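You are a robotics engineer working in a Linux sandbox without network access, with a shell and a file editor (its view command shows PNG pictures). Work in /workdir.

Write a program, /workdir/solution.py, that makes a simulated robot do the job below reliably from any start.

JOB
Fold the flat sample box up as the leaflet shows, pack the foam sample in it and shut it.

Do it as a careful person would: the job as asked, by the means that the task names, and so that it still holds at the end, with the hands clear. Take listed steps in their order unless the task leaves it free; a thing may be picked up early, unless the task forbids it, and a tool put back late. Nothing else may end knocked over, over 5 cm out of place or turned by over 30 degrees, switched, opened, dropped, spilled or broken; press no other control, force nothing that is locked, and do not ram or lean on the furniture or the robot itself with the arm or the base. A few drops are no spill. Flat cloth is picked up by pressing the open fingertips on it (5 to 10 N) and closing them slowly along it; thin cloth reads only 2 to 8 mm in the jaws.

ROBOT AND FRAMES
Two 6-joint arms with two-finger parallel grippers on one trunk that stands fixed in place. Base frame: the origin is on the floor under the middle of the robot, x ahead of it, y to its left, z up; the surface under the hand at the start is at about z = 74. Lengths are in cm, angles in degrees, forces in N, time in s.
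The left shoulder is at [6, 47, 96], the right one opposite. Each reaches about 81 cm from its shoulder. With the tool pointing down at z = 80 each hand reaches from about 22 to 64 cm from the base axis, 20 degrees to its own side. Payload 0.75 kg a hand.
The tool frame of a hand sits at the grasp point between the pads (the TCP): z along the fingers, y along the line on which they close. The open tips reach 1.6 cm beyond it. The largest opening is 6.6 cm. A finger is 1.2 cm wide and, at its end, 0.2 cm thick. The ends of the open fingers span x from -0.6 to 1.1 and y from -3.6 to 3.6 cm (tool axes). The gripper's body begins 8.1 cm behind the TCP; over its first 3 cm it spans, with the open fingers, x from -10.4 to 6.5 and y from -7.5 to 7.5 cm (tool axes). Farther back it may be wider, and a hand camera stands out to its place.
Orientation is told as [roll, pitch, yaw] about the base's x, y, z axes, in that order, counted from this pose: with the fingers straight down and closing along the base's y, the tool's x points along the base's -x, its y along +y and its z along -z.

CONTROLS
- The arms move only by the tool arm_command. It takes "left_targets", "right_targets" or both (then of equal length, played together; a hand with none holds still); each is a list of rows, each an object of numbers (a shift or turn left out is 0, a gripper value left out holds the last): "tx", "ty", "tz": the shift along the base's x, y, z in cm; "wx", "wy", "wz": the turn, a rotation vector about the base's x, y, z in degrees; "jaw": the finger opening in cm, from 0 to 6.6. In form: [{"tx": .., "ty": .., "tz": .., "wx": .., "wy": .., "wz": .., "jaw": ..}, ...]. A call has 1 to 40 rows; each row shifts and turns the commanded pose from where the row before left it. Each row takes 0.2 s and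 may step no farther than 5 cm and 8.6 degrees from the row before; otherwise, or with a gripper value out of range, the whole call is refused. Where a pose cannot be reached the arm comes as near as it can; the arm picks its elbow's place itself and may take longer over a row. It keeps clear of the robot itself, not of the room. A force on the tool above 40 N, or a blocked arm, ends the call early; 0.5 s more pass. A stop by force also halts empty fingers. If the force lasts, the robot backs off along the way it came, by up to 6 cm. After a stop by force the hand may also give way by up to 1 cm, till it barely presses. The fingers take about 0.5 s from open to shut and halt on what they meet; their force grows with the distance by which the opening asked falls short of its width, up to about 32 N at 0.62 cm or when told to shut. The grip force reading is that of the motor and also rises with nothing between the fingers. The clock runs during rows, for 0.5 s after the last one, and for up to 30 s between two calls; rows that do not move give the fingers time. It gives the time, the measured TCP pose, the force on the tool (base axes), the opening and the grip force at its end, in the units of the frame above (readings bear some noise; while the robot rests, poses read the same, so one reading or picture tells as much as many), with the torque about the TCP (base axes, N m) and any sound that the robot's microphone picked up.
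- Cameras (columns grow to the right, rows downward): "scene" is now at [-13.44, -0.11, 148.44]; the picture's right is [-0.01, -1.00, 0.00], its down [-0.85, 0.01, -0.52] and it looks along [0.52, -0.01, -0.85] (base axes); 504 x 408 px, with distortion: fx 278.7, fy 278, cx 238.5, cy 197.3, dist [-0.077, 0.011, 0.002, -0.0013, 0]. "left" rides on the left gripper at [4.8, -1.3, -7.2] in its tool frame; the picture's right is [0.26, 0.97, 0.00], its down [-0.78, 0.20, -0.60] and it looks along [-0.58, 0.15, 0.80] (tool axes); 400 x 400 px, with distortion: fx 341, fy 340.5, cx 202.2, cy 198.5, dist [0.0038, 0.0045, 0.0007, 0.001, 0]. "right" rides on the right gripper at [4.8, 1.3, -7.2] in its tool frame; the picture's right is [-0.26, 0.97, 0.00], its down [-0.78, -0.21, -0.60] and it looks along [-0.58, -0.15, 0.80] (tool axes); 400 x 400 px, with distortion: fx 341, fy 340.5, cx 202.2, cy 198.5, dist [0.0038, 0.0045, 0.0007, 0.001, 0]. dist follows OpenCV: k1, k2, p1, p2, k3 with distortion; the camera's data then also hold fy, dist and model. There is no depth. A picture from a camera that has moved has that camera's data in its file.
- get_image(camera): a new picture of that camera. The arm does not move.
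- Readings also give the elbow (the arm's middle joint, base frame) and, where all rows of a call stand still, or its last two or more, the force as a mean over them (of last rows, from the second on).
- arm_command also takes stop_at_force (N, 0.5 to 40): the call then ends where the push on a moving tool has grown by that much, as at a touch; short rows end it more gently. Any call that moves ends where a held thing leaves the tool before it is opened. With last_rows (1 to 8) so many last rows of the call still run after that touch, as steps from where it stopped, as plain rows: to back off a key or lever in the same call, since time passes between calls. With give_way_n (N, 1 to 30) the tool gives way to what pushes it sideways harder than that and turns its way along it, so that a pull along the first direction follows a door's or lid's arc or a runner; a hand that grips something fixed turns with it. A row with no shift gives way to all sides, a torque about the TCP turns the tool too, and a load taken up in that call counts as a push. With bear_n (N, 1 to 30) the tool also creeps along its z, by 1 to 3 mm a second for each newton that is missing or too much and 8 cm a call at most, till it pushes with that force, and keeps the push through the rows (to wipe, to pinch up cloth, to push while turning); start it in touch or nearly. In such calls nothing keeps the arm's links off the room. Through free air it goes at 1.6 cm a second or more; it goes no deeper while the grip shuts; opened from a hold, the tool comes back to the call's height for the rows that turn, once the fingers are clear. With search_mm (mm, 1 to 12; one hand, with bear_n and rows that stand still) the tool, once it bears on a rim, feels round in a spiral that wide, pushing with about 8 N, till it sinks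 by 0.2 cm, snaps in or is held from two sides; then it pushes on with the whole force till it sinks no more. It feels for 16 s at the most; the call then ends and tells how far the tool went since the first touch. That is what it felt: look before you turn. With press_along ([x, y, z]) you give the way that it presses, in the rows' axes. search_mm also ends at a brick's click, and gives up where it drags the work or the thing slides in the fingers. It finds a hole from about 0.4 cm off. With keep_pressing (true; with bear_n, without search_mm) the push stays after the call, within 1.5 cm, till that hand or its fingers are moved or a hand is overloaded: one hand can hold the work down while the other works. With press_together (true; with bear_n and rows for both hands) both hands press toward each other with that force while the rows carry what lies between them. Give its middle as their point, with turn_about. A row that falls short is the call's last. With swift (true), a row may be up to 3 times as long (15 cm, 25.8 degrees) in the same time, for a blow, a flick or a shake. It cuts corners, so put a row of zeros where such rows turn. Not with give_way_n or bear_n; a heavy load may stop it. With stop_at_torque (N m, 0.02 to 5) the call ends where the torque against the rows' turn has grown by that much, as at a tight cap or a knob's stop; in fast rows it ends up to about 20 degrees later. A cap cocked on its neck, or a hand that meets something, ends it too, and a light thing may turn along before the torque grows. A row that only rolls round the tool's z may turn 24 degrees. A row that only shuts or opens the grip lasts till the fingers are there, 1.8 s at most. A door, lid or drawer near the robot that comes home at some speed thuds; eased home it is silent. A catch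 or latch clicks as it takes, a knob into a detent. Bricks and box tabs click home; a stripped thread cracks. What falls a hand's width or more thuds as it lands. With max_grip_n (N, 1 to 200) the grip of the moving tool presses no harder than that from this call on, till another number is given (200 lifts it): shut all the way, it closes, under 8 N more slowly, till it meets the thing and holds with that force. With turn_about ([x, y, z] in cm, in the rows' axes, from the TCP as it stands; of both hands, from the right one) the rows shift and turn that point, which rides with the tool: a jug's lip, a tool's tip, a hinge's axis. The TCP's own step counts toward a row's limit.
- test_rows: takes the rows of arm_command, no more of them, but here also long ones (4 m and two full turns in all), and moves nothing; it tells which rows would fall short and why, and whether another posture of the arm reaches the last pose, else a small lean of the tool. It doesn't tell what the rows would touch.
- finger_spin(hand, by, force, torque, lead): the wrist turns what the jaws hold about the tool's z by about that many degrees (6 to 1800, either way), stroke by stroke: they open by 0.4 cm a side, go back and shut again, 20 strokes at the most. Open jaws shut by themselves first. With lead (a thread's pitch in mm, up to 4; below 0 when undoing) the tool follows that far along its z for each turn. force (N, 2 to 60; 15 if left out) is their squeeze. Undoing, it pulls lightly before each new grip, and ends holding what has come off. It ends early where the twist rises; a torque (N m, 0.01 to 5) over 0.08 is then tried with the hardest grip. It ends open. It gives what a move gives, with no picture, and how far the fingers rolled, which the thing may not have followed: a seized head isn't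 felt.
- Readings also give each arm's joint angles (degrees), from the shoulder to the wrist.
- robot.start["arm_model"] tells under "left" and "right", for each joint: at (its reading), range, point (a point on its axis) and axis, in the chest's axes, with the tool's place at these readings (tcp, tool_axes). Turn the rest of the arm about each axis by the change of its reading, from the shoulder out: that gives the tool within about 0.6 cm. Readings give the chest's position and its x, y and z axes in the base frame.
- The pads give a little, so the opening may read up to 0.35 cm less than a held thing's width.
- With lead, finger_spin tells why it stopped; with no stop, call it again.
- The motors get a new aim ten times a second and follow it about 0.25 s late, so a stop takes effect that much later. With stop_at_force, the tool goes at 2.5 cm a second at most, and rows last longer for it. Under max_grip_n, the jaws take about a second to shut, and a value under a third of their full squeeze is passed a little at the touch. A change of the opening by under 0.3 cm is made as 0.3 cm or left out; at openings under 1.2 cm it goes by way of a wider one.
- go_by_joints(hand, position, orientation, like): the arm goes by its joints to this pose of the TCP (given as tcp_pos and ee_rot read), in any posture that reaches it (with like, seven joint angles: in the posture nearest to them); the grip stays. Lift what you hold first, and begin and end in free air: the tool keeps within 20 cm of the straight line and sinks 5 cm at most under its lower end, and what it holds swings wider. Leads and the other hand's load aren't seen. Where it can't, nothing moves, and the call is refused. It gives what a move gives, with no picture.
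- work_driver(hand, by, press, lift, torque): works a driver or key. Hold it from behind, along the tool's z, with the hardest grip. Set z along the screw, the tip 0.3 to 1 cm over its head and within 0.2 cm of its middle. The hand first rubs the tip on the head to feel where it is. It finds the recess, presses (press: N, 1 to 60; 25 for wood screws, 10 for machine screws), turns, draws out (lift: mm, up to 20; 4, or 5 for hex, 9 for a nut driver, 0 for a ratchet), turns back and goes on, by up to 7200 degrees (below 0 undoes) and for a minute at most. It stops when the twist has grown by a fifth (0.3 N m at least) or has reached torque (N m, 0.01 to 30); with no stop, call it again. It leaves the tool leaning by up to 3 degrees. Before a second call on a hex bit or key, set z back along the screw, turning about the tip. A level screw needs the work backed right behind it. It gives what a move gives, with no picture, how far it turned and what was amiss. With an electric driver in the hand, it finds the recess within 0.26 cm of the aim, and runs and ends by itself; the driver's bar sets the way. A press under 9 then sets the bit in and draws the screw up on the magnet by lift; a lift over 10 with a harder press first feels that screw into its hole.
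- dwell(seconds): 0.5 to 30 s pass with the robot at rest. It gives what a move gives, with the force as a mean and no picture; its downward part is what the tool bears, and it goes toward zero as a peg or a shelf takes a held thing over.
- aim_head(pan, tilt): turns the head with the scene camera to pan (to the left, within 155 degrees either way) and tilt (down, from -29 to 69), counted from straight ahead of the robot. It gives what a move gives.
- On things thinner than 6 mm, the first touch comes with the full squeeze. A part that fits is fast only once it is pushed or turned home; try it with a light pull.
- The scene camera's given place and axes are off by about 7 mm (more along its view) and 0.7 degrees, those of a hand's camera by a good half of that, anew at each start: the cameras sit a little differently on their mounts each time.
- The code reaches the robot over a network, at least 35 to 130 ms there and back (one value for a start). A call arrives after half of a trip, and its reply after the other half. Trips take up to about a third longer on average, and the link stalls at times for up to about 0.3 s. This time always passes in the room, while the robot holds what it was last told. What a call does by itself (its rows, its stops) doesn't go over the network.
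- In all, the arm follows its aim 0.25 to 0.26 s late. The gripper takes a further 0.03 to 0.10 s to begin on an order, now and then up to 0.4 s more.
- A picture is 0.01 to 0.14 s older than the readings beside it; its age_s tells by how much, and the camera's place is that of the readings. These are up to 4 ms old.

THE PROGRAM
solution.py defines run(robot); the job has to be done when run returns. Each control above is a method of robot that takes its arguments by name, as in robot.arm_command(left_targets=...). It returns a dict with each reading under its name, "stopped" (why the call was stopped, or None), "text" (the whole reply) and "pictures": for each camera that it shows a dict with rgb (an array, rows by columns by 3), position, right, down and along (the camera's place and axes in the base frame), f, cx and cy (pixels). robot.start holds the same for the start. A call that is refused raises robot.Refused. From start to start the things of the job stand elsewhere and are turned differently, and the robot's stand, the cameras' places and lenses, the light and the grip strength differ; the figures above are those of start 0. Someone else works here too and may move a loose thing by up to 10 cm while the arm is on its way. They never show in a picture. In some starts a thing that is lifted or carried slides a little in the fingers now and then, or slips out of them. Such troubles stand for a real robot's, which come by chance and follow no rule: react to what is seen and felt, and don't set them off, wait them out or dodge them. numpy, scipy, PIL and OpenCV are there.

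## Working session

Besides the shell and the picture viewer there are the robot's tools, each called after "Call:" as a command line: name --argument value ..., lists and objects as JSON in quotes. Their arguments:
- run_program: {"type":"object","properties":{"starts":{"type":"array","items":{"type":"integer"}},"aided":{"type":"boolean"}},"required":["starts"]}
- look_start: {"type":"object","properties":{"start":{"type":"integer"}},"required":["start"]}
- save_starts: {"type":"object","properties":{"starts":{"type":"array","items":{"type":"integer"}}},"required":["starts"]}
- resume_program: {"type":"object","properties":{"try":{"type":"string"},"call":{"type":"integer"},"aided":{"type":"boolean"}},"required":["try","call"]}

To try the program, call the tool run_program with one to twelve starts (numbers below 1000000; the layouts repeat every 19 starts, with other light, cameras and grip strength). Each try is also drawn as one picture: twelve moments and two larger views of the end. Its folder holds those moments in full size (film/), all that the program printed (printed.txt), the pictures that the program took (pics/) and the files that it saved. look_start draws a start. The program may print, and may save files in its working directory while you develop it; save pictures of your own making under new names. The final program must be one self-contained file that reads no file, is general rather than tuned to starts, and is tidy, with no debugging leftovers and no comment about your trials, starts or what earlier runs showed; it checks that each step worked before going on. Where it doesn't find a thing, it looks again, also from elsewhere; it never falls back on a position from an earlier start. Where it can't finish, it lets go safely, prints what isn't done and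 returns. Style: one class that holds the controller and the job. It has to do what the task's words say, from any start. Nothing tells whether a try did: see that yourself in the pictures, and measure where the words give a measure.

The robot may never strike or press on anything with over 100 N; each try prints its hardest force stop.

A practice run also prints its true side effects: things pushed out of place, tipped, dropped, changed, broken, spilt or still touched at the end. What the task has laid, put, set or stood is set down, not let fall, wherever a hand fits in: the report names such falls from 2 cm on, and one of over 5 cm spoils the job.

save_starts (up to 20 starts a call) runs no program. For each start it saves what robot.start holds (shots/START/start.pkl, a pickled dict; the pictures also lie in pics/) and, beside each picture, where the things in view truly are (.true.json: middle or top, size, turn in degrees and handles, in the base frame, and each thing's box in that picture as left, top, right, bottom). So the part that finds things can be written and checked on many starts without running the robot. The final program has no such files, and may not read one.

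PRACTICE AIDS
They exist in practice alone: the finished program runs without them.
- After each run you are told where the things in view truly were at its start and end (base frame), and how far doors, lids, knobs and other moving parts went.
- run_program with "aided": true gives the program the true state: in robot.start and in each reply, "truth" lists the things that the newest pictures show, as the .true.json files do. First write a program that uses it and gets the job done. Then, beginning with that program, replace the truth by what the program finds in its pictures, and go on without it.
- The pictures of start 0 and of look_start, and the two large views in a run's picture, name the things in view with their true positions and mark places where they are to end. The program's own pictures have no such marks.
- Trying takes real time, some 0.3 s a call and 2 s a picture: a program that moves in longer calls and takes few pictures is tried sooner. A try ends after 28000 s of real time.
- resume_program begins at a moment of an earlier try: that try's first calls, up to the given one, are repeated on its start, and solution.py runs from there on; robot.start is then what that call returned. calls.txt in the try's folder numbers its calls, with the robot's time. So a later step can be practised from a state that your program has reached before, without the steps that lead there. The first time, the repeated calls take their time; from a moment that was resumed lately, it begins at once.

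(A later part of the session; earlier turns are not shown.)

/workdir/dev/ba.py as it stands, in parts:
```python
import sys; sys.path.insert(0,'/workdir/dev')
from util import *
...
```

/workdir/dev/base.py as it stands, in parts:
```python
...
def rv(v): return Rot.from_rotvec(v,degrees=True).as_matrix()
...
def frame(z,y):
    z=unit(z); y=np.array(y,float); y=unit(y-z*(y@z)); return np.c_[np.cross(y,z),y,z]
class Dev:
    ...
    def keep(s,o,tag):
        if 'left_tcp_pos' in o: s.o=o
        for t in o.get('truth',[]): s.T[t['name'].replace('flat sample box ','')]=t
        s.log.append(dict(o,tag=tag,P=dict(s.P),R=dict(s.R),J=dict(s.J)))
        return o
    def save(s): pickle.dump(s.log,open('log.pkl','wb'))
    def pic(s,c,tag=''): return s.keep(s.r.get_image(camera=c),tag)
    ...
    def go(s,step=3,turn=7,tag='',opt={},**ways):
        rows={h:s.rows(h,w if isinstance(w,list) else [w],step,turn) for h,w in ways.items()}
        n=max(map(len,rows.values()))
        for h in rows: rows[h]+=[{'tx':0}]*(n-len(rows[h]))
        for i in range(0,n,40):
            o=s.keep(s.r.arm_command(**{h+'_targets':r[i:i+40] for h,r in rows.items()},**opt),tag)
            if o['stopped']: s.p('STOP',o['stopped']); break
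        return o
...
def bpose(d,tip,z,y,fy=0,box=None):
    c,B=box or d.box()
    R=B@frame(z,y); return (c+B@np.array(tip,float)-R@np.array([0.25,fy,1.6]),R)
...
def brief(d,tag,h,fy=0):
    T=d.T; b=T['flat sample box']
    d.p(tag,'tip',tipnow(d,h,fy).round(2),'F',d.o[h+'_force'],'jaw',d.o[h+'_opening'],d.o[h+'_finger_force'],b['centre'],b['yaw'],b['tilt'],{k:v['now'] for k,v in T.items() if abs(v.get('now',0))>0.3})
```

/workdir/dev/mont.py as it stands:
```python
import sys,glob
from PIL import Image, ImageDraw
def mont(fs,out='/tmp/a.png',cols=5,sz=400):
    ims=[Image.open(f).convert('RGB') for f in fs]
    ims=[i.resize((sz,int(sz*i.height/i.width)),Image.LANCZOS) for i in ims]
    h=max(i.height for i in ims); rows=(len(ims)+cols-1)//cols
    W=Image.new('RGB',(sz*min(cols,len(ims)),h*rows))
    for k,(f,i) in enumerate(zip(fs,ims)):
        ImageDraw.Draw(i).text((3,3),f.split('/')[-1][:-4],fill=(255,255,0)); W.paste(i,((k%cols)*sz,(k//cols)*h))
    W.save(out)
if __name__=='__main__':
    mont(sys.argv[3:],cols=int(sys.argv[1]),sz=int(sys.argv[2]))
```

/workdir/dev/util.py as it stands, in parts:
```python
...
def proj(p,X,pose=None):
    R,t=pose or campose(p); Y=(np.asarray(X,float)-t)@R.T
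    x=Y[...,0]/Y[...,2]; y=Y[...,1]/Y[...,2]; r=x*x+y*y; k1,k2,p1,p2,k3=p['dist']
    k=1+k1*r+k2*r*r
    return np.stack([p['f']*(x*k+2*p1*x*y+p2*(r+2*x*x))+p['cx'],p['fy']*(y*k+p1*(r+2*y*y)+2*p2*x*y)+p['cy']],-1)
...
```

Call:
run_program --starts '[4]' --aided true

```text
start 4: the program ran to its end; ended at 18 s after 15 calls; force stops 0; side effects: sample box is still touched; picture: runs/005_start4/film.png
truly, at the start (base frame, cm): flat sample box middle [36.2, 4.1, 74.1], turned 10.0 degrees; foam sample middle [36.8, -24.4, 75.7], turned 47.0 degrees; flat sample box inside top [36.2, 4.3, 74.2], turned 10.0 degrees; flat sample box inner wall middle [39.2, -12.8, 74.1], turned to -0.0 degrees (shut 90.0, open 0.0); flat sample box left front ear middle [26.2, -9.5, 74.1], turned to -0.0 degrees (shut 90.0, open 0.0); flat sample box wall top middle [38.7, -10.0, 74.1], turned to -0.0 degrees (shut 90.0, open 0.0); flat sample box front wall middle [38.2, -7.3, 74.1], turned to -0.0 degrees (shut 90.0, open 0.0); flat sample box back wall middle [34.1, 15.5, 74.1], turned to -0.0 degrees (shut 90.0, open 0.0); flat sample box left back ear middle [22.2, 13.3, 74.1], turned to 0.0 degrees (shut 90.0, open 0.0); flat sample box lid middle [32.1, 26.5, 74.1], turned to 0.0 degrees (shut 90.0, open 0.0); flat sample box right back ear middle [46.1, 17.6, 74.1], turned to 0.0 degrees (shut 90.0, open 0.0); flat sample box left side middle [24.2, 2.0, 74.1], turned to 0.0 degrees (shut 90.0, open 0.0); flat sample box left lid wing middle [20.9, 24.9, 74.1], turned to 0.0 degrees (shut 90.0, open 0.0); flat sample box right side middle [48.2, 6.3, 74.1], turned to 0.0 degrees (shut 90.0, open 0.0); flat sample box right front ear middle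 [50.2, -5.2, 74.1], turned to -0.0 degrees (shut 90.0, open 0.0); flat sample box right lid wing middle [43.2, 28.9, 74.1], turned to 0.0 degrees (shut 90.0, open 0.0)
truly, at the end (base frame, cm): flat sample box middle [36.2, 4.9, 74.1], turned 13.0 degrees; foam sample middle [36.8, -24.4, 75.7], turned 47.0 degrees; flat sample box inside top [36.2, 5.0, 74.2], turned 13.0 degrees; flat sample box right side middle [48.1, 7.6, 74.4], turned to 6.0 degrees (shut 90.0, open 0.0); flat sample box right back ear middle [45.6, 18.8, 74.4], turned to 0.0 degrees (shut 90.0, open 0.0); flat sample box front wall middle [38.8, -6.4, 74.1], turned to 0.1 degrees (shut 90.0, open 0.0); flat sample box wall top middle [39.4, -9.2, 74.1], turned to 0.0 degrees (shut 90.0, open 0.0); flat sample box left side middle [24.3, 2.2, 74.1], turned to 0.2 degrees (shut 90.0, open 0.0); flat sample box back wall middle [33.7, 16.2, 74.1], turned to 0.0 degrees (shut 90.0, open 0.0); flat sample box inner wall middle [40.0, -11.9, 74.1], turned to 0.0 degrees (shut 90.0, open 0.0); flat sample box right front ear middle [50.6, -3.8, 74.4], turned to 0.0 degrees (shut 90.0, open 0.0); flat sample box left front ear middle [26.9, -9.1, 74.1], turned to 0.0 degrees (shut 90.0, open 0.0); flat sample box left back ear middle [21.8, 13.4, 74.1], turned to 0.3 degrees (shut 90.0, open 0.0); flat sample box right lid wing middle [42.2, 30.0, 74.1], turned to 0.1 degrees (shut 90.0, open 0.0); flat sample box lid middle [31.2, 27.1, 74.1], turned to -0.0 degrees (shut 90.0, open 0.0); leaflet for the sample box middle [70.5, 5.5, 87.3], turned -93.0 degrees
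truly, parts that move: flat sample box inner wall turns from 90 (shut) to 0 (open) degrees: -0 at the start, -0 to -0 on the way, 0 at the end; flat sample box left front ear turns from 90 (shut) to 0 (open) degrees: -0 at the start, -0 to -0 on the way, 0 at the end; flat sample box wall top turns from 90 (shut) to 0 (open) degrees: -0 at the start, -0 to -0 on the way, 0 at the end; flat sample box front wall turns from 90 (shut) to 0 (open) degrees: -0 at the start, -0 to 0.1 on the way, 0.1 at the end; flat sample box back wall turns from 90 (shut) to 0 (open) degrees: -0 at the start, -0 to 0.1 on the way, 0 at the end; flat sample box left back ear turns from 90 (shut) to 0 (open) degrees: 0 at the start, 0 to 0.3 on the way, 0.3 at the end; flat sample box lid turns from 90 (shut) to 0 (open) degrees: 0 at the start, 0 to 0 on the way, -0 at the end; flat sample box right back ear turns from 90 (shut) to 0 (open) degrees: 0 at the start, 0 to 0 on the way, 0 at the end
```

```bash
cd /workdir; cat $(ls -d runs/* | tail -1)/out.txt
```

```text
hold tip [-0.03 -2.1   0.32] F [-11.0, -16.8, 24.6] jaw 6.46 0.1 [36.6, 4.6, 74.1] 10.0 0 {}
push tip [15.83  3.98  0.06] F [19.7, -5.5, 4.4] jaw 6.61 0.3 [36.6, 4.7, 74.1] 10.0 0 {}
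push tip [15.14  4.18  0.08] F [19.2, -3.7, 5.5] jaw 6.61 0.0 [36.6, 4.7, 74.1] 10.0 0 {}
push tip [14.49  4.31  0.1 ] F [19.0, -1.8, 4.9] jaw 6.61 0.4 [36.6, 4.7, 74.1] 10.0 0 {}
up tip [14.39  4.08  0.1 ] F [21.4, -4.3, 1.1] jaw 6.61 0.2 [36.6, 4.8, 74.1] 11.0 0 {}
up tip [14.42  4.29  0.09] F [21.0, -3.7, -3.0] jaw 6.61 0.2 [36.5, 4.8, 74.1] 11.0 0 {}
up tip [14.36  4.23  0.1 ] F [21.3, -1.8, -4.9] jaw 6.61 0.1 [36.3, 4.9, 74.1] 12.0 0 {}
up tip [14.39  4.29  0.29] F [20.7, -1.1, -6.4] jaw 6.61 0.0 [36.2, 4.9, 74.1] 12.0 0 {'right side': 2.2}
up tip [14.42  4.07  0.73] F [19.1, -1.1, -6.3] jaw 6.61 0.0 [36.2, 4.9, 74.1] 13.0 0 {'right side': 7.5}
up tip [14.32  4.1   1.21] F [20.3, -1.8, -5.4] jaw 6.61 0.3 [36.2, 4.9, 74.1] 13.0 0 {'right side': 13.1}
up tip [14.2   4.11  1.68] F [18.4, -0.8, -5.9] jaw 6.61 0.1 [36.2, 4.9, 74.1] 13.0 0 {'right side': 18.2}
up tip [12.23  3.26  2.4 ] F [9.9, -5.6, -5.0] jaw 6.61 0.0 [36.2, 4.9, 74.1] 13.0 0 {'right side': 6.0}
```

```bash
cd /workdir; cat > dev/e2.py <<'E'
def main(d):
    P=lambda *a: bpose(d,*a)
    zr=(0.0,0.4,-0.9); yr=(-1,0,0)
    zl=(-0.35,-0.45,-0.85); yl=(1,0,0)
    L=lambda x,z: P((x,3,z),zl,yl,3.3)
    d.go(right=P((-2,-2,8),zr,yr),left=L(17,8)); d.pic('scene')
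    d.go(step=1,right=P((-2,-2,-2.5),zr,yr),left=L(17,-0.8)); brief(d,'hold','right')
    d.go(step=1,left=[L(13.2,-0.8),L(13.0,1.5),L(12.0,4.0)]); brief(d,'lift','left',3.3)
    d.go(step=2,left=[L(18,4),L(17,-0.8)]); brief(d,'back','left',3.3)
    d.go(step=1,left=[L(13.8,-0.8),L(13.2,2.5),L(12.0,4.0)]); brief(d,'lift','left',3.3)
    d.pic('left')
    if d.T['right side']['now']<15: return
    for x,z in ((11,4.5),(9.5,4.5),(8,4.0)):
        d.go(step=0.7,left=L(x,z)); brief(d,'up','left',3.3)
        d.go(step=1,left=L(15,3)); brief(d,'back','left',3.3)
    d.pic('scene')
    for x,z in ((7,3),(6,2.3),(5.5,1.3),(5.5,0.3)):
        d.go(step=0.7,left=[L(12,3.5),L(8,3.5),L(x,z)]); brief(d,'over','left',3.3)
        d.go(step=1,left=[L(8,4.5),L(14,4.5)]); brief(d,'back','left',3.3)
    for i in range(3):
        d.keep(d.r.dwell(seconds=10),''); brief(d,'dwell','left',3.3)
    d.pic('scene'); 
E
cat dev/base.py dev/e2.py > solution.py
```

```text
(no output)
```

Call:
run_program --starts '[4]' --aided true

```text
start 4: the program ran to its end; ended at 14 s after 7 calls; force stops 0; side effects: sample box is still touched; picture: runs/006_start4/film.png
truly, at the start (base frame, cm): flat sample box middle [36.2, 4.1, 74.1], turned 10.0 degrees; foam sample middle [36.8, -24.4, 75.7], turned 47.0 degrees; flat sample box inside top [36.2, 4.3, 74.2], turned 10.0 degrees; flat sample box inner wall middle [39.2, -12.8, 74.1], turned to -0.0 degrees (shut 90.0, open 0.0); flat sample box left front ear middle [26.2, -9.5, 74.1], turned to -0.0 degrees (shut 90.0, open 0.0); flat sample box wall top middle [38.7, -10.0, 74.1], turned to -0.0 degrees (shut 90.0, open 0.0); flat sample box front wall middle [38.2, -7.3, 74.1], turned to -0.0 degrees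 (shut 90.0, open 0.0); flat sample box back wall middle [34.1, 15.5, 74.1], turned to -0.0 degrees (shut 90.0, open 0.0); flat sample box left back ear middle [22.2, 13.3, 74.1], turned to 0.0 degrees (shut 90.0, open 0.0); flat sample box lid middle [32.1, 26.5, 74.1], turned to 0.0 degrees (shut 90.0, open 0.0); flat sample box right back ear middle [46.1, 17.6, 74.1], turned to 0.0 degrees (shut 90.0, open 0.0); flat sample box left side middle [24.2, 2.0, 74.1], turned to 0.0 degrees (shut 90.0, open 0.0); flat sample box left lid wing middle [20.9, 24.9, 74.1], turned to 0.0 degrees (shut 90.0, open 0.0); flat sample box right side middle [48.2, 6.3, 74.1], turned to 0.0 degrees (shut 90.0, open 0.0); flat sample box right front ear middle [50.2, -5.2, 74.1], turned to -0.0 degrees (shut 90.0, open 0.0); flat sample box right lid wing middle [43.2, 28.9, 74.1], turned to 0.0 degrees (shut 90.0, open 0.0)
truly, at the end (base frame, cm): flat sample box middle [36.2, 5.0, 74.1], turned 13.0 degrees; foam sample middle [36.8, -24.4, 75.7], turned 47.0 degrees; flat sample box inside top [36.2, 5.1, 74.2], turned 13.0 degrees; flat sample box right side middle [48.1, 7.7, 74.1], turned to 0.1 degrees (shut 90.0, open 0.0); flat sample box right back ear middle [45.6, 18.9, 74.1], turned to 0.1 degrees (shut 90.0, open 0.0); flat sample box front wall middle [38.8, -6.3, 74.1], turned to 0.1 degrees (shut 90.0, open 0.0); flat sample box left side middle [24.3, 2.3, 74.1], turned to 0.4 degrees (shut 90.0, open 0.0); flat sample box wall top middle [39.4, -9.0, 74.1], turned to -0.0 degrees (shut 90.0, open 0.0); flat sample box back wall middle [33.7, 16.3, 74.1], turned to 0.0 degrees (shut 90.0, open 0.0); flat sample box left front ear middle [26.9, -9.0, 74.1],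 turned to 0.1 degrees (shut 90.0, open 0.0); flat sample box inner wall middle [40.0, -11.7, 74.1], turned to -0.0 degrees (shut 90.0, open 0.0); flat sample box right front ear middle [50.7, -3.6, 74.1], turned to 0.0 degrees (shut 90.0, open 0.0); flat sample box left back ear middle [21.8, 13.6, 74.1], turned to 0.1 degrees (shut 90.0, open 0.0); flat sample box right lid wing middle [42.1, 30.1, 74.1], turned to 0.1 degrees (shut 90.0, open 0.0); flat sample box lid middle [31.2, 27.2, 74.1], turned to -0.0 degrees (shut 90.0, open 0.0); leaflet for the sample box middle [70.5, 5.5, 87.3], turned -93.0 degrees
truly, parts that move: flat sample box inner wall turns from 90 (shut) to 0 (open) degrees: -0 at the start, -0 to -0 on the way, -0 at the end; flat sample box left front ear turns from 90 (shut) to 0 (open) degrees: -0 at the start, -0 to 0.1 on the way, 0.1 at the end; flat sample box wall top turns from 90 (shut) to 0 (open) degrees: -0 at the start, -0 to -0 on the way, -0 at the end; flat sample box front wall turns from 90 (shut) to 0 (open) degrees: -0 at the start, -0 to 0.1 on the way, 0.1 at the end; flat sample box back wall turns from 90 (shut) to 0 (open) degrees: -0 at the start, -0 to -0 on the way, 0 at the end; flat sample box left back ear turns from 90 (shut) to 0 (open) degrees: 0 at the start, 0 to 0.1 on the way, 0.1 at the end; flat sample box lid turns from 90 (shut) to 0 (open) degrees: 0 at the start, 0 to 0 on the way, -0 at the end; flat sample box right back ear turns from 90 (shut) to 0 (open) degrees: 0 at the start, 0 to 0.1 on the way, 0.1 at the end
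```

```bash
cd /workdir; cat $(ls -d runs/* | tail -1)/out.txt
```

```text
hold tip [-2.15 -1.95  0.33] F [-10.6, -16.9, 25.3] jaw 6.46 0.1 [36.6, 4.7, 74.1] 10.0 0 {}
lift tip [11.8   2.96  2.05] F [10.8, -6.3, -6.2] jaw 6.61 0.0 [36.3, 4.9, 74.1] 12.0 0 {'left side': 0.4}
back tip [17.01  3.34  0.02] F [1.8, 2.2, 9.8] jaw 6.54 0.1 [36.3, 5.0, 74.1] 12.0 0 {'left side': 0.4}
lift tip [11.45  3.56  2.21] F [11.1, -4.4, -5.2] jaw 6.61 0.1 [36.2, 5.0, 74.1] 13.0 0 {'left side': 0.4}
```

```bash
cd /workdir; cat > dev/e2.py <<'E'
def main(d):
    P=lambda *a: bpose(d,*a)
    zr=(0.0,0.4,-0.9); yr=(-1,0,0)
    d.go(right=P((-2,-1,8),zr,yr),left=P((17,2,8),(0,-0.45,-0.85),(1,0,0),3.3)); d.pic('scene')
    d.go(step=1,right=P((-2,-1,-2.5),zr,yr)); brief(d,'hold','right')
    for al,x in ((0.3,12.6),(0.15,12.6),(0.0,12.6),(0.15,13.1),(0.15,12.1),(0.45,12.6)):
        zl=(-al,-0.45,-0.85); yl=(1,0,0)
        L=lambda x,z: P((x,1,z),zl,yl,3.3)
        d.go(step=2,left=[L(17,4),L(17,-0.8)])
        d.go(step=1,left=L(x,-0.8)); brief(d,f'{al} {x} push','left',3.3)
        d.go(step=1,left=L(x,2.2)); brief(d,'   lift','left',3.3)
        d.go(step=1,left=L(x-0.2,3.2)); brief(d,'   lift','left',3.3)
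        d.go(step=1,left=L(x-0.6,4.2)); brief(d,'   lift','left',3.3)
        d.go(step=2,left=L(17,4)); brief(d,'   back','left',3.3)
        if d.T['right side']['now']>8: break
        if d.T['right side']['now']>1: d.go(step=2,left=[L(14,4),L(14,-0.8),L(14,4)])
    zl=(-0.3,-0.45,-0.85)
    d.go(step=2,left=[L(17,4),L(17,-0.8)])
    d.go(step=1,left=[L(13.6,-0.8),L(13.2,2.5),L(12.0,4.0)]); brief(d,'lift','left',3.3)
    d.pic('left')
    if d.T['right side']['now']<15: return
    for x,z in ((11,4.5),(9.5,4.5),(8,4.0)):
        d.go(step=0.7,left=L(x,z)); brief(d,'up','left',3.3)
        d.go(step=1,left=L(15,3)); brief(d,'back','left',3.3)
    d.pic('scene')
    for x,z in ((7,3),(6,2.3),(5.5,1.3),(5.5,0.3)):
        d.go(step=0.7,left=[L(12,3.5),L(8,3.5),L(x,z)]); brief(d,'over','left',3.3)
        d.go(step=1,left=[L(8,4.5),L(14,4.5)]); brief(d,'back','left',3.3)
    for i in range(3):
        d.keep(d.r.dwell(seconds=10),''); brief(d,'dwell','left',3.3)
    d.pic('scene'); 
E
cat dev/base.py dev/e2.py > solution.py
```

```text
(no output)
```

Call:
run_program --starts '[4]' --aided true

```text
start 4: the program ran to its end; ended at 86 s after 31 calls; force stops 0; side effects: sample box is still touched; picture: runs/007_start4/film.png
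truly, at the start (base frame, cm): flat sample box middle [36.2, 4.1, 74.1], turned 10.0 degrees; foam sample middle [36.8, -24.4, 75.7], turned 47.0 degrees; flat sample box inside top [36.2, 4.3, 74.2], turned 10.0 degrees; flat sample box inner wall middle [39.2, -12.8, 74.1], turned to -0.0 degrees (shut 90.0, open 0.0); flat sample box left front ear middle [26.2, -9.5, 74.1], turned to -0.0 degrees (shut 90.0, open 0.0); flat sample box wall top middle [38.7, -10.0, 74.1], turned to -0.0 degrees (shut 90.0, open 0.0); flat sample box front wall middle [38.2, -7.3, 74.1], turned to -0.0 degrees (shut 90.0, open 0.0); flat sample box back wall middle [34.1, 15.5, 74.1], turned to -0.0 degrees (shut 90.0, open 0.0); flat sample box left back ear middle [22.2, 13.3, 74.1], turned to 0.0 degrees (shut 90.0, open 0.0); flat sample box lid middle [32.1, 26.5, 74.1], turned to 0.0 degrees (shut 90.0, open 0.0); flat sample box right back ear middle [46.1, 17.6, 74.1], turned to 0.0 degrees (shut 90.0, open 0.0); flat sample box left side middle [24.2, 2.0, 74.1], turned to 0.0 degrees (shut 90.0, open 0.0); flat sample box left lid wing middle [20.9, 24.9, 74.1], turned to 0.0 degrees (shut 90.0, open 0.0); flat sample box right side middle [48.2, 6.3, 74.1], turned to 0.0 degrees (shut 90.0, open 0.0); flat sample box right front ear middle [50.2, -5.2, 74.1], turned to -0.0 degrees (shut 90.0, open 0.0); flat sample box right lid wing middle [43.2, 28.9, 74.1], turned to 0.0 degrees (shut 90.0, open 0.0)
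truly, at the end (base frame, cm): flat sample box middle [36.3, 5.2, 74.1], turned 13.0 degrees; foam sample middle [36.8, -24.4, 75.7], turned 47.0 degrees; flat sample box inside top [36.3, 5.3, 74.2], turned 13.0 degrees; flat sample box right side middle [46.0, 7.4, 76.7], turned to 82.8 degrees (shut 90.0, open 0.0); flat sample box front wall middle [38.9, -6.1, 74.1], turned to 0.0 degrees (shut 90.0, open 0.0); flat sample box right back ear middle [43.7, 18.6, 76.6], turned to -5.1 degrees (shut 90.0, open 0.0); flat sample box left side middle [24.4, 2.5, 74.1], turned to 0.2 degrees (shut 90.0, open 0.0); flat sample box wall top middle [39.5, -8.9, 74.1], turned to -0.0 degrees (shut 90.0, open 0.0); flat sample box back wall middle [33.8, 16.5, 74.1], turned to 0.1 degrees (shut 90.0, open 0.0); flat sample box left front ear middle [27.0, -8.8, 74.1], turned to 0.1 degrees (shut 90.0, open 0.0); flat sample box right front ear middle [48.8, -3.9, 76.6], turned to -5.2 degrees (shut 90.0, open 0.0); flat sample box inner wall middle [40.1, -11.6, 74.1], turned to -0.0 degrees (shut 90.0, open 0.0); flat sample box left back ear middle [21.9, 13.8, 74.1], turned to 0.1 degrees (shut 90.0, open 0.0); flat sample box right lid wing middle [42.3, 30.3, 74.1], turned to 0.0 degrees (shut 90.0, open 0.0); leaflet for the sample box middle [70.5, 5.5, 87.3], turned -93.0 degrees; flat sample box lid middle [31.3, 27.4, 74.1], turned to -0.1 degrees (shut 90.0, open 0.0)
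truly, parts that move: flat sample box inner wall turns from 90 (shut) to 0 (open) degrees: -0 at the start, -0 to -0 on the way, -0 at the end; flat sample box left front ear turns from 90 (shut) to 0 (open) degrees: -0 at the start, -0 to 0.1 on the way, 0.1 at the end; flat sample box wall top turns from 90 (shut) to 0 (open) degrees: -0 at the start, -0 to -0 on the way, -0 at the end; flat sample box front wall turns from 90 (shut) to 0 (open) degrees: -0 at the start, -0 to 0.1 on the way, 0 at the end; flat sample box back wall turns from 90 (shut) to 0 (open) degrees: -0 at the start, -0 to 0.1 on the way, 0.1 at the end; flat sample box left back ear turns from 90 (shut) to 0 (open) degrees: 0 at the start, 0 to 0.1 on the way, 0.1 at the end; flat sample box lid turns from 90 (shut) to 0 (open) degrees: 0 at the start, -0.1 to 0 on the way, -0.1 at the end; flat sample box right back ear turns from 90 (shut) to 0 (open) degrees: 0 at the start, -15.3 to 0.3 on the way, -5.1 at the end
```

```bash
cd /workdir; cat $(ls -d runs/* | tail -1)/out.txt
```

```text
hold tip [-2.08 -1.14  0.36] F [-9.3, -14.4, 25.3] jaw 6.5 0.0 [36.5, 4.7, 74.1] 10.0 0 {}
0.3 12.6 push tip [14.48  1.64  0.08] F [19.4, -1.7, 6.1] jaw 6.61 0.5 [36.6, 4.7, 74.1] 10.0 0 {}
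   lift tip [14.36  1.77  0.92] F [20.8, -3.9, -7.1] jaw 6.61 0.4 [36.3, 4.9, 74.1] 11.0 0 {'right side': 9.6}
   lift tip [13.99  1.72  2.23] F [21.2, -4.4, -2.2] jaw 6.61 0.3 [36.2, 5.0, 74.1] 12.0 0 {'right side': 25.0}
   lift tip [13.04  1.74  3.67] F [18.1, -5.0, 0.6] jaw 6.61 0.2 [36.2, 5.0, 74.1] 12.0 0 {'right side': 44.2}
   back tip [16.53  1.26  4.02] F [-12.5, 5.8, 1.8] jaw 6.61 0.1 [36.2, 5.0, 74.1] 12.0 0 {'right side': 17.1}
lift tip [12.22  1.82  2.44] F [14.6, -5.2, -4.5] jaw 6.61 0.0 [36.2, 5.0, 74.1] 12.0 0 {'right side': 49.3}
up tip [11.12  1.85  2.78] F [14.4, -6.4, -4.5] jaw 6.61 0.1 [36.2, 5.0, 74.1] 12.0 0 {'right side': 62.0}
back tip [14.46  1.21  3.12] F [-11.0, 6.4, 2.1] jaw 6.61 0.0 [36.2, 5.0, 74.1] 12.0 0 {'right side': 28.4}
up tip [10.71  1.51  5.07] F [14.2, -1.5, 7.7] jaw 6.61 0.0 [36.2, 5.0, 74.1] 12.0 0 {'right side': 74.0}
back tip [14.51  1.12  3.16] F [-10.8, 6.9, 1.2] jaw 6.61 0.1 [36.2, 5.1, 74.1] 12.0 0 {'right side': 34.8}
up tip [8.25 1.94 2.42] F [14.0, -5.7, -5.8] jaw 6.61 0.0 [36.2, 5.1, 74.1] 12.0 0 {'right side': 115.9}
back tip [14.57  1.27  3.2 ] F [-10.8, 5.3, 2.0] jaw 6.61 0.0 [36.2, 5.1, 74.1] 12.0 0 {'right side': 57.0}
over tip [7.54 1.95 1.83] F [14.6, -3.8, -3.6] jaw 6.61 0.2 [36.2, 5.1, 74.1] 12.0 0 {'right back ear': -0.4, 'right side': 137.4, 'right front ear': -0.4}
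back tip [13.6   1.18  4.67] F [-11.0, 5.7, 2.2] jaw 6.61 0.0 [36.2, 5.1, 74.1] 12.0 0 {'right back ear': -0.6, 'right side': 69.9, 'right front ear': -0.6}
over tip [7.42 1.82 1.75] F [18.1, -3.9, -2.6] jaw 6.61 0.5 [36.2, 5.1, 74.1] 13.0 0 {'right back ear': -4.4, 'right side': 140.6, 'right front ear': -4.4}
back tip [13.64  1.18  4.72] F [-10.9, 6.4, 1.6] jaw 6.61 0.0 [36.2, 5.1, 74.1] 13.0 0 {'right back ear': -0.8, 'right side': 75.7, 'right front ear': -0.8}
over tip [7.53 1.94 1.5 ] F [18.8, -1.0, 2.8] jaw 6.61 0.4 [36.2, 5.1, 74.1] 13.0 0 {'right back ear': -9.9, 'right side': 144.0, 'right front ear': -10.0}
back tip [13.69  1.25  4.76] F [-10.7, 6.1, 3.1] jaw 6.61 0.0 [36.2, 5.1, 74.1] 13.0 0 {'right back ear': -1.0, 'right side': 80.2, 'right front ear': -1.1}
over tip [7.53 1.77 1.36] F [12.7, 5.4, 10.6] jaw 6.61 0.1 [36.2, 5.1, 74.1] 13.0 0 {'right back ear': -15.3, 'right side': 146.6, 'right front ear': -15.3}
back tip [13.71  1.25  4.63] F [-10.4, 6.5, 2.6] jaw 6.61 0.0 [36.3, 5.1, 74.1] 13.0 0 {'right back ear': -5.1, 'right side': 82.8, 'right front ear': -5.2}
dwell tip [13.71  1.24  4.58] F [-5.1, 2.5, 0.8] jaw 6.61 0.0 [36.3, 5.2, 74.1] 13.0 0 {'right back ear': -5.1, 'right side': 82.8, 'right front ear': -5.2}
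dwell tip [13.71  1.28  4.44] F [-2.9, 1.8, 1.8] jaw 6.61 0.0 [36.3, 5.2, 74.1] 13.0 0 {'right back ear': -5.1, 'right side': 82.8, 'right front ear': -5.2}
dwell tip [13.71  1.32  4.36] F [-1.4, 0.9, 1.3] jaw 6.61 0.0 [36.3, 5.2, 74.1] 13.0 0 {'right back ear': -5.1, 'right side': 82.8, 'right front ear': -5.2}
```

```bash
cd /workdir
cat > dev/e2.py <<'E'
def main(d):
    P=lambda *a: bpose(d,*a)
    zr=(0.0,0.4,-0.9); yr=(-1,0,0)
    d.go(right=P((-2,-1,8),zr,yr),left=P((17,2,8),(0,-0.45,-0.85),(1,0,0),3.3)); d.pic('scene')
    d.go(step=1,right=P((-2,-1,-2.5),zr,yr)); brief(d,'hold','right')
    zl=(-0.3,-0.45,-0.85); yl=(1,0,0)
    L=lambda x,z: P((x,1,z),zl,yl,3.3)
    d.go(step=2,left=[L(17,4),L(17,-0.8)])
    d.go(step=1,left=L(12.6,-0.8)); 
    d.go(step=1,left=[L(12.6,2.2),L(12.4,3.2),L(12,4.2)]); brief(d,'   lift','left',3.3)
    d.go(step=2,left=L(17,4)); brief(d,'   back','left',3.3)
    d.go(step=2,left=[L(17,-0.8)])
    d.go(step=1,left=[L(13.6,-0.8),L(13.2,2.5),L(12.0,4.0)]); brief(d,'lift','left',3.3)
    for t in (0,0,0,5,20,0):
        d.go(step=1.5,left=L(9,4)); brief(d,'up','left',3.3)
        if t: d.keep(d.r.dwell(seconds=t),''); brief(d,'dwell %d'%t,'left',3.3)
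        d.go(step=1.5,left=L(15,3)); brief(d,'back','left',3.3)
    # reverse bending
    for x in (13,15):
        d.go(step=2,left=[L(15,8),L(7,8),L(7,3),L(x,3)]); brief(d,'reverse','left',3.3)
        d.go(step=2,left=[L(7,3)]); brief(d,'free','left',3.3)
        d.go(step=2,left=[L(7,8)])
    d.go(left=[L(7,12),P((0,25,20),zl,yl)],right=P((-2,-1,5),zr,yr))
    # one handed pinch on the near side with the right hand
    zr=(0,0.35,-0.93)
    def Q(a,z,x=-8.8):
        a=np.radians(a); R=rv([0,np.degrees(a),0])@frame(zr,yr)
        return P((x,-3,z),R[:,2],R[:,1],-3.3)
    d.go(right=Q(0,4)); d.pic('right')
    d.go(step=1,right=Q(-1,-1.5)); brief(d,'press','right',-3.3); d.pic('right')
    d.go(right=[Q(-1,-1.5)+(5.6,)]*3); brief(d,'squeeze','right',-2.8); d.pic('right')
    for a,j in ((8,5.4),(16,5.2),(24,5),(30,4.5)):
        d.go(turn=4,right=Q(a,-1.5)+(j,)); brief(d,'turn','right',-j/2)
    d.pic('right')
E
cat dev/base.py dev/e2.py > solution.py
```

```text
(no output)
```

Call:
run_program --starts '[4]' --aided true

```text
start 4: the program ran to its end; ended at 85 s after 41 calls; force stops 0; side effects: none; picture: runs/008_start4/film.png
truly, at the start (base frame, cm): flat sample box middle [36.2, 4.1, 74.1], turned 10.0 degrees; foam sample middle [36.8, -24.4, 75.7], turned 47.0 degrees; flat sample box inside top [36.2, 4.3, 74.2], turned 10.0 degrees; flat sample box inner wall middle [39.2, -12.8, 74.1], turned to -0.0 degrees (shut 90.0, open 0.0); flat sample box left front ear middle [26.2, -9.5, 74.1], turned to -0.0 degrees (shut 90.0, open 0.0); flat sample box wall top middle [38.7, -10.0, 74.1], turned to -0.0 degrees (shut 90.0, open 0.0); flat sample box front wall middle [38.2, -7.3, 74.1], turned to -0.0 degrees (shut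 90.0, open 0.0); flat sample box back wall middle [34.1, 15.5, 74.1], turned to -0.0 degrees (shut 90.0, open 0.0); flat sample box left back ear middle [22.2, 13.3, 74.1], turned to 0.0 degrees (shut 90.0, open 0.0); flat sample box lid middle [32.1, 26.5, 74.1], turned to 0.0 degrees (shut 90.0, open 0.0); flat sample box right back ear middle [46.1, 17.6, 74.1], turned to 0.0 degrees (shut 90.0, open 0.0); flat sample box left side middle [24.2, 2.0, 74.1], turned to 0.0 degrees (shut 90.0, open 0.0); flat sample box left lid wing middle [20.9, 24.9, 74.1], turned to 0.0 degrees (shut 90.0, open 0.0); flat sample box right side middle [48.2, 6.3, 74.1], turned to 0.0 degrees (shut 90.0, open 0.0); flat sample box right front ear middle [50.2, -5.2, 74.1], turned to -0.0 degrees (shut 90.0, open 0.0); flat sample box right lid wing middle [43.2, 28.9, 74.1], turned to 0.0 degrees (shut 90.0, open 0.0)
truly, at the end (base frame, cm): flat sample box middle [35.6, 4.3, 74.1], turned 12.0 degrees; foam sample middle [36.8, -24.4, 75.7], turned 47.0 degrees; flat sample box inside top [35.6, 4.4, 74.2], turned 12.0 degrees; flat sample box left side middle [23.7, 1.8, 74.1], turned to 0.2 degrees (shut 90.0, open 0.0); flat sample box left front ear middle [26.1, -9.6, 74.1], turned to 0.1 degrees (shut 90.0, open 0.0); flat sample box front wall middle [38.0, -7.0, 74.1], turned to 0.0 degrees (shut 90.0, open 0.0); flat sample box wall top middle [38.6, -9.8, 74.1], turned to -0.0 degrees (shut 90.0, open 0.0); flat sample box left back ear middle [21.4, 13.1, 74.1], turned to 0.0 degrees (shut 90.0, open 0.0); flat sample box inner wall middle [39.1, -12.5, 74.1], turned to -0.0 degrees (shut 90.0, open 0.0); flat sample box back wall middle [33.3, 15.6, 74.1], turned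 to -0.0 degrees (shut 90.0, open 0.0); flat sample box lid middle [31.0, 26.6, 74.1], turned to 0.0 degrees (shut 90.0, open 0.0); flat sample box right side middle [46.0, 6.4, 76.5], turned to 68.6 degrees (shut 90.0, open 0.0); flat sample box right front ear middle [48.4, -4.9, 76.5], turned to -0.9 degrees (shut 90.0, open 0.0); flat sample box lid flap middle [28.8, 37.2, 74.1], turned to 0.0 degrees (shut 90.0, open 0.0); flat sample box right lid wing middle [42.0, 29.3, 74.1], turned to 0.1 degrees (shut 90.0, open 0.0); flat sample box left lid wing middle [19.8, 24.7, 74.1], turned to 0.0 degrees (shut 90.0, open 0.0)
truly, parts that move: flat sample box inner wall turns from 90 (shut) to 0 (open) degrees: -0 at the start, -0 to -0 on the way, -0 at the end; flat sample box left front ear turns from 90 (shut) to 0 (open) degrees: -0 at the start, -0 to 0.2 on the way, 0.1 at the end; flat sample box wall top turns from 90 (shut) to 0 (open) degrees: -0 at the start, -0 to -0 on the way, -0 at the end; flat sample box front wall turns from 90 (shut) to 0 (open) degrees: -0 at the start, -0 to 0.1 on the way, 0 at the end; flat sample box back wall turns from 90 (shut) to 0 (open) degrees: -0 at the start, -0 to 0.1 on the way, -0 at the end; flat sample box left back ear turns from 90 (shut) to 0 (open) degrees: 0 at the start, 0 to 0 on the way, 0 at the end; flat sample box lid turns from 90 (shut) to 0 (open) degrees: 0 at the start, -0.1 to 0 on the way, 0 at the end; flat sample box right back ear turns from 90 (shut) to 0 (open) degrees: 0 at the start, -0.9 to 0.2 on the way, -0.9 at the end
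```

```bash
cd /workdir; R=$(ls -d runs/* | tail -1); cat $R/out.txt | sed 's/F \[[^]]*\]//'; python3 dev/mont.py 4 400 $(ls $R/pics/*.png | tail -n 4)
```

```text
hold tip [-2.06 -1.13  0.36]  jaw 6.5 0.0 [36.6, 4.7, 74.1] 10.0 0 {}
   lift tip [11.88  0.96  2.13]  jaw 6.61 0.1 [36.4, 4.9, 74.1] 12.0 0 {'right side': 5.7}
   back tip [16.52  1.24  4.05]  jaw 6.61 0.1 [36.4, 5.0, 74.1] 12.0 0 {'right side': 5.7}
lift tip [12.6   1.98  2.71]  jaw 6.61 0.1 [36.3, 5.0, 74.1] 12.0 0 {'right side': 47.4}
up tip [9.34 2.   2.66]  jaw 6.61 0.0 [36.3, 5.0, 74.1] 12.0 0 {'right side': 92.0}
back tip [14.6   1.16  3.13]  jaw 6.61 0.1 [36.4, 5.0, 74.1] 12.0 0 {'right side': 44.4}
up tip [9.15 1.83 2.3 ]  jaw 6.61 0.2 [36.4, 5.0, 74.1] 12.0 0 {'right side': 97.5}
back tip [14.41  1.3   3.09]  jaw 6.61 0.1 [36.4, 5.0, 74.1] 12.0 0 {'right side': 47.1}
up tip [9.14 1.86 2.2 ]  jaw 6.61 0.2 [36.4, 5.0, 74.1] 12.0 0 {'right side': 98.4}
back tip [14.48  1.3   3.19]  jaw 6.61 0.0 [36.4, 5.0, 74.1] 12.0 0 {'right side': 49.2}
up tip [9.06 1.95 2.27]  jaw 6.61 0.3 [36.4, 5.1, 74.1] 12.0 0 {'right side': 100.6}
dwell 5 tip [8.97 2.02 2.33]  jaw 6.61 0.1 [36.4, 5.1, 74.1] 12.0 0 {'right side': 101.6}
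back tip [14.31  1.35  3.09]  jaw 6.61 0.0 [36.4, 5.1, 74.1] 12.0 0 {'right side': 57.9}
up tip [9.01 2.02 2.16]  jaw 6.61 0.1 [36.4, 5.1, 74.1] 12.0 0 {'right side': 99.4}
dwell 20 tip [8.93 2.01 2.51]  jaw 6.61 0.1 [36.4, 5.1, 74.1] 12.0 0 {'right side': 100.1}
back tip [14.45  1.13  3.17]  jaw 6.61 0.0 [36.4, 5.1, 74.1] 12.0 0 {'right side': 57.9}
up tip [9.01 1.88 2.23]  jaw 6.61 0.0 [36.4, 5.1, 74.1] 12.0 0 {'right side': 100.3}
back tip [14.5   1.38  3.2 ]  jaw 6.61 0.0 [36.4, 5.1, 74.1] 12.0 0 {'right side': 58.0}
reverse tip [12.2   1.21  3.06]  jaw 6.57 0.0 [36.4, 5.1, 74.1] 12.0 0 {'right side': 41.1}
free tip [6.31 1.8  1.29]  jaw 6.61 0.1 [36.4, 5.2, 74.1] 12.0 0 {'right side': 45.9}
reverse tip [14.46  1.29  2.98]  jaw 6.61 0.0 [36.4, 5.2, 74.1] 12.0 0 {'right side': 45.8}
free tip [7.85 1.83 1.63]  jaw 6.61 0.6 [36.3, 5.2, 74.1] 13.0 0 {'right back ear': -0.5, 'right side': 137.5, 'right front ear': -0.5}
press tip [-8.78 -3.15  0.48]  jaw 6.61 0.0 [35.9, 4.5, 74.1] 12.0 0 {'right back ear': -0.9, 'right side': 68.6, 'right front ear': -0.9}
squeeze tip [-9.3  -3.15  0.41]  jaw 5.59 0.2 [35.8, 4.4, 74.1] 12.0 0 {'right back ear': -0.9, 'right side': 68.6, 'right front ear': -0.9}
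turn tip [-9.6  -3.27  0.23]  jaw 5.28 0.0 [35.6, 4.3, 74.1] 12.0 0 {'right back ear': -0.9, 'right side': 68.6, 'right front ear': -0.9}
turn tip [-9.95 -3.44  0.38]  jaw 5.28 0.0 [35.6, 4.3, 74.1] 12.0 0 {'right back ear': -0.9, 'right side': 68.6, 'right front ear': -0.9}
turn tip [-10.01  -3.4    0.47]  jaw 5.02 0.1 [35.6, 4.3, 74.1] 12.0 0 {'right back ear': -0.9, 'right side': 68.6, 'right front ear': -0.9}
turn tip [-10.16  -3.39   0.67]  jaw 4.48 0.0 [35.6, 4.3, 74.1] 12.0 0 {'right back ear': -0.9, 'right side': 68.6, 'right front ear': -0.9}
```

```bash
cd /workdir
R=runs/008_start4; python3 dev/mont.py 4 400 $(ls $R/pics/*.png | tail -n 4) $(ls runs/007_start4/pics/*.png | tail -n 3) $R/film/11*
```

```text
(no output)
```

View /tmp/a.png

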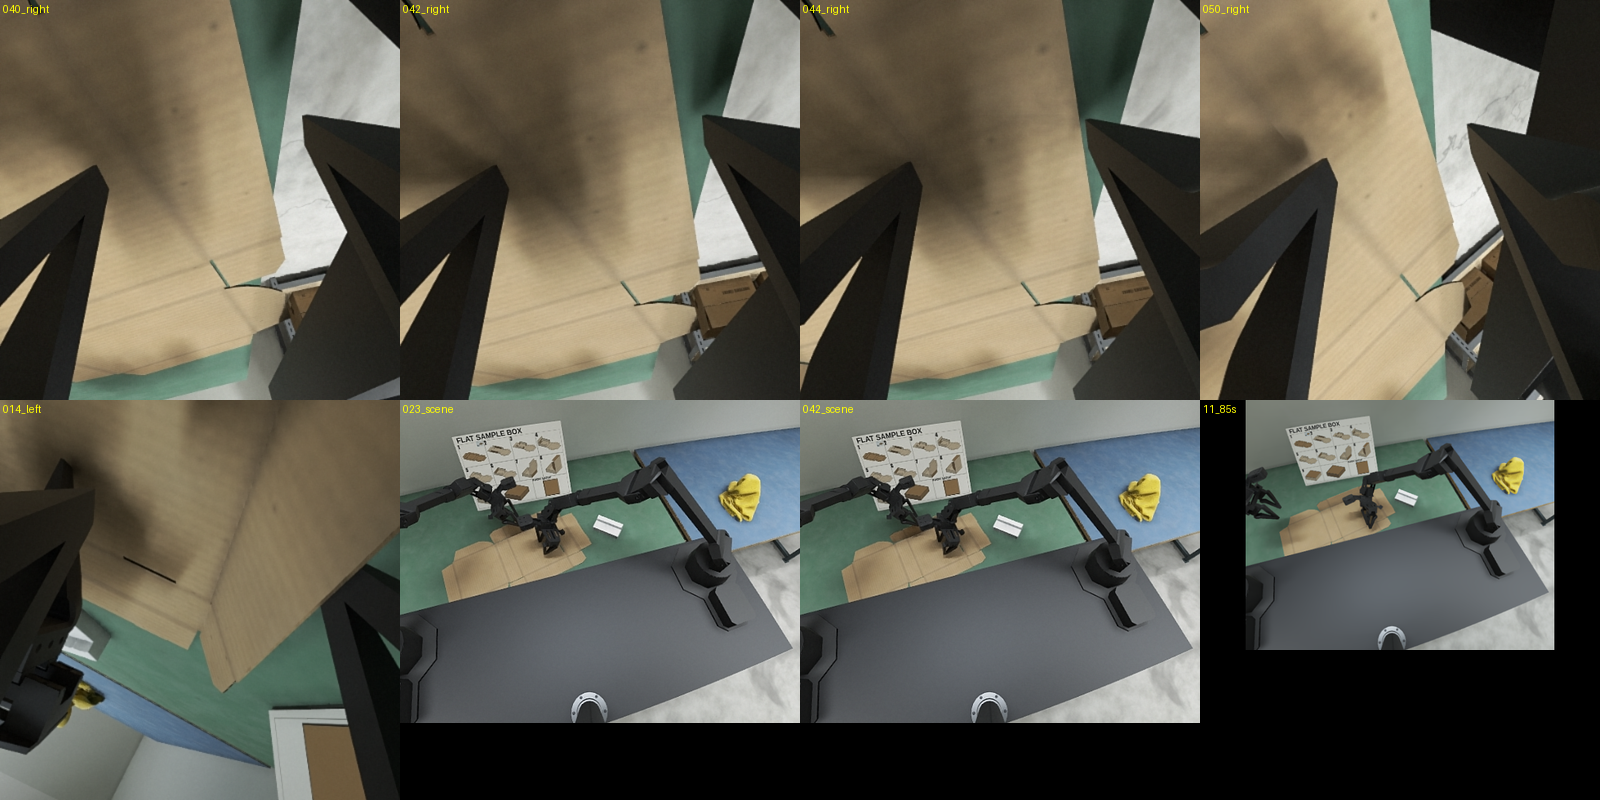

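```bash
cd /workdir; python3 - <<'E'
import sys; sys.path.insert(0,'/workdir/dev')
from util import *
from PIL import Image
s=3.2; xs=np.arange(95,5,-1/s); ys=np.arange(80,-60,-1/s); Y,X=np.meshgrid(ys,xs); W=np.stack([X,Y,0*X+74],-1)
T=[]
for i in range(19):
    p=pickle.load(open(f'shots/{i}/start.pkl','rb'))['pictures']['scene']
    uv=proj(p,W).astype(np.float32); im=cv2.remap(p['rgb'],uv[...,0],uv[...,1],cv2.INTER_CUBIC)
    for x in (20,40,60,80): cv2.line(im,(0,int((95-x)*s)),(999,int((95-x)*s)),(255,0,0))
    for y in (-40,0,40): cv2.line(im,(int((80-y)*s),0),(int((80-y)*s),999),(255,0,0))
    cv2.putText(im,str(i),(5,20),0,0.7,(255,255,0),2); T.append(im)
T.append(0*T[0])
Image.fromarray(np.vstack([np.hstack(T[i*4:i*4+4]) for i in range(5)])).save('/tmp/a.png')
E
```

```text
(no output)
```

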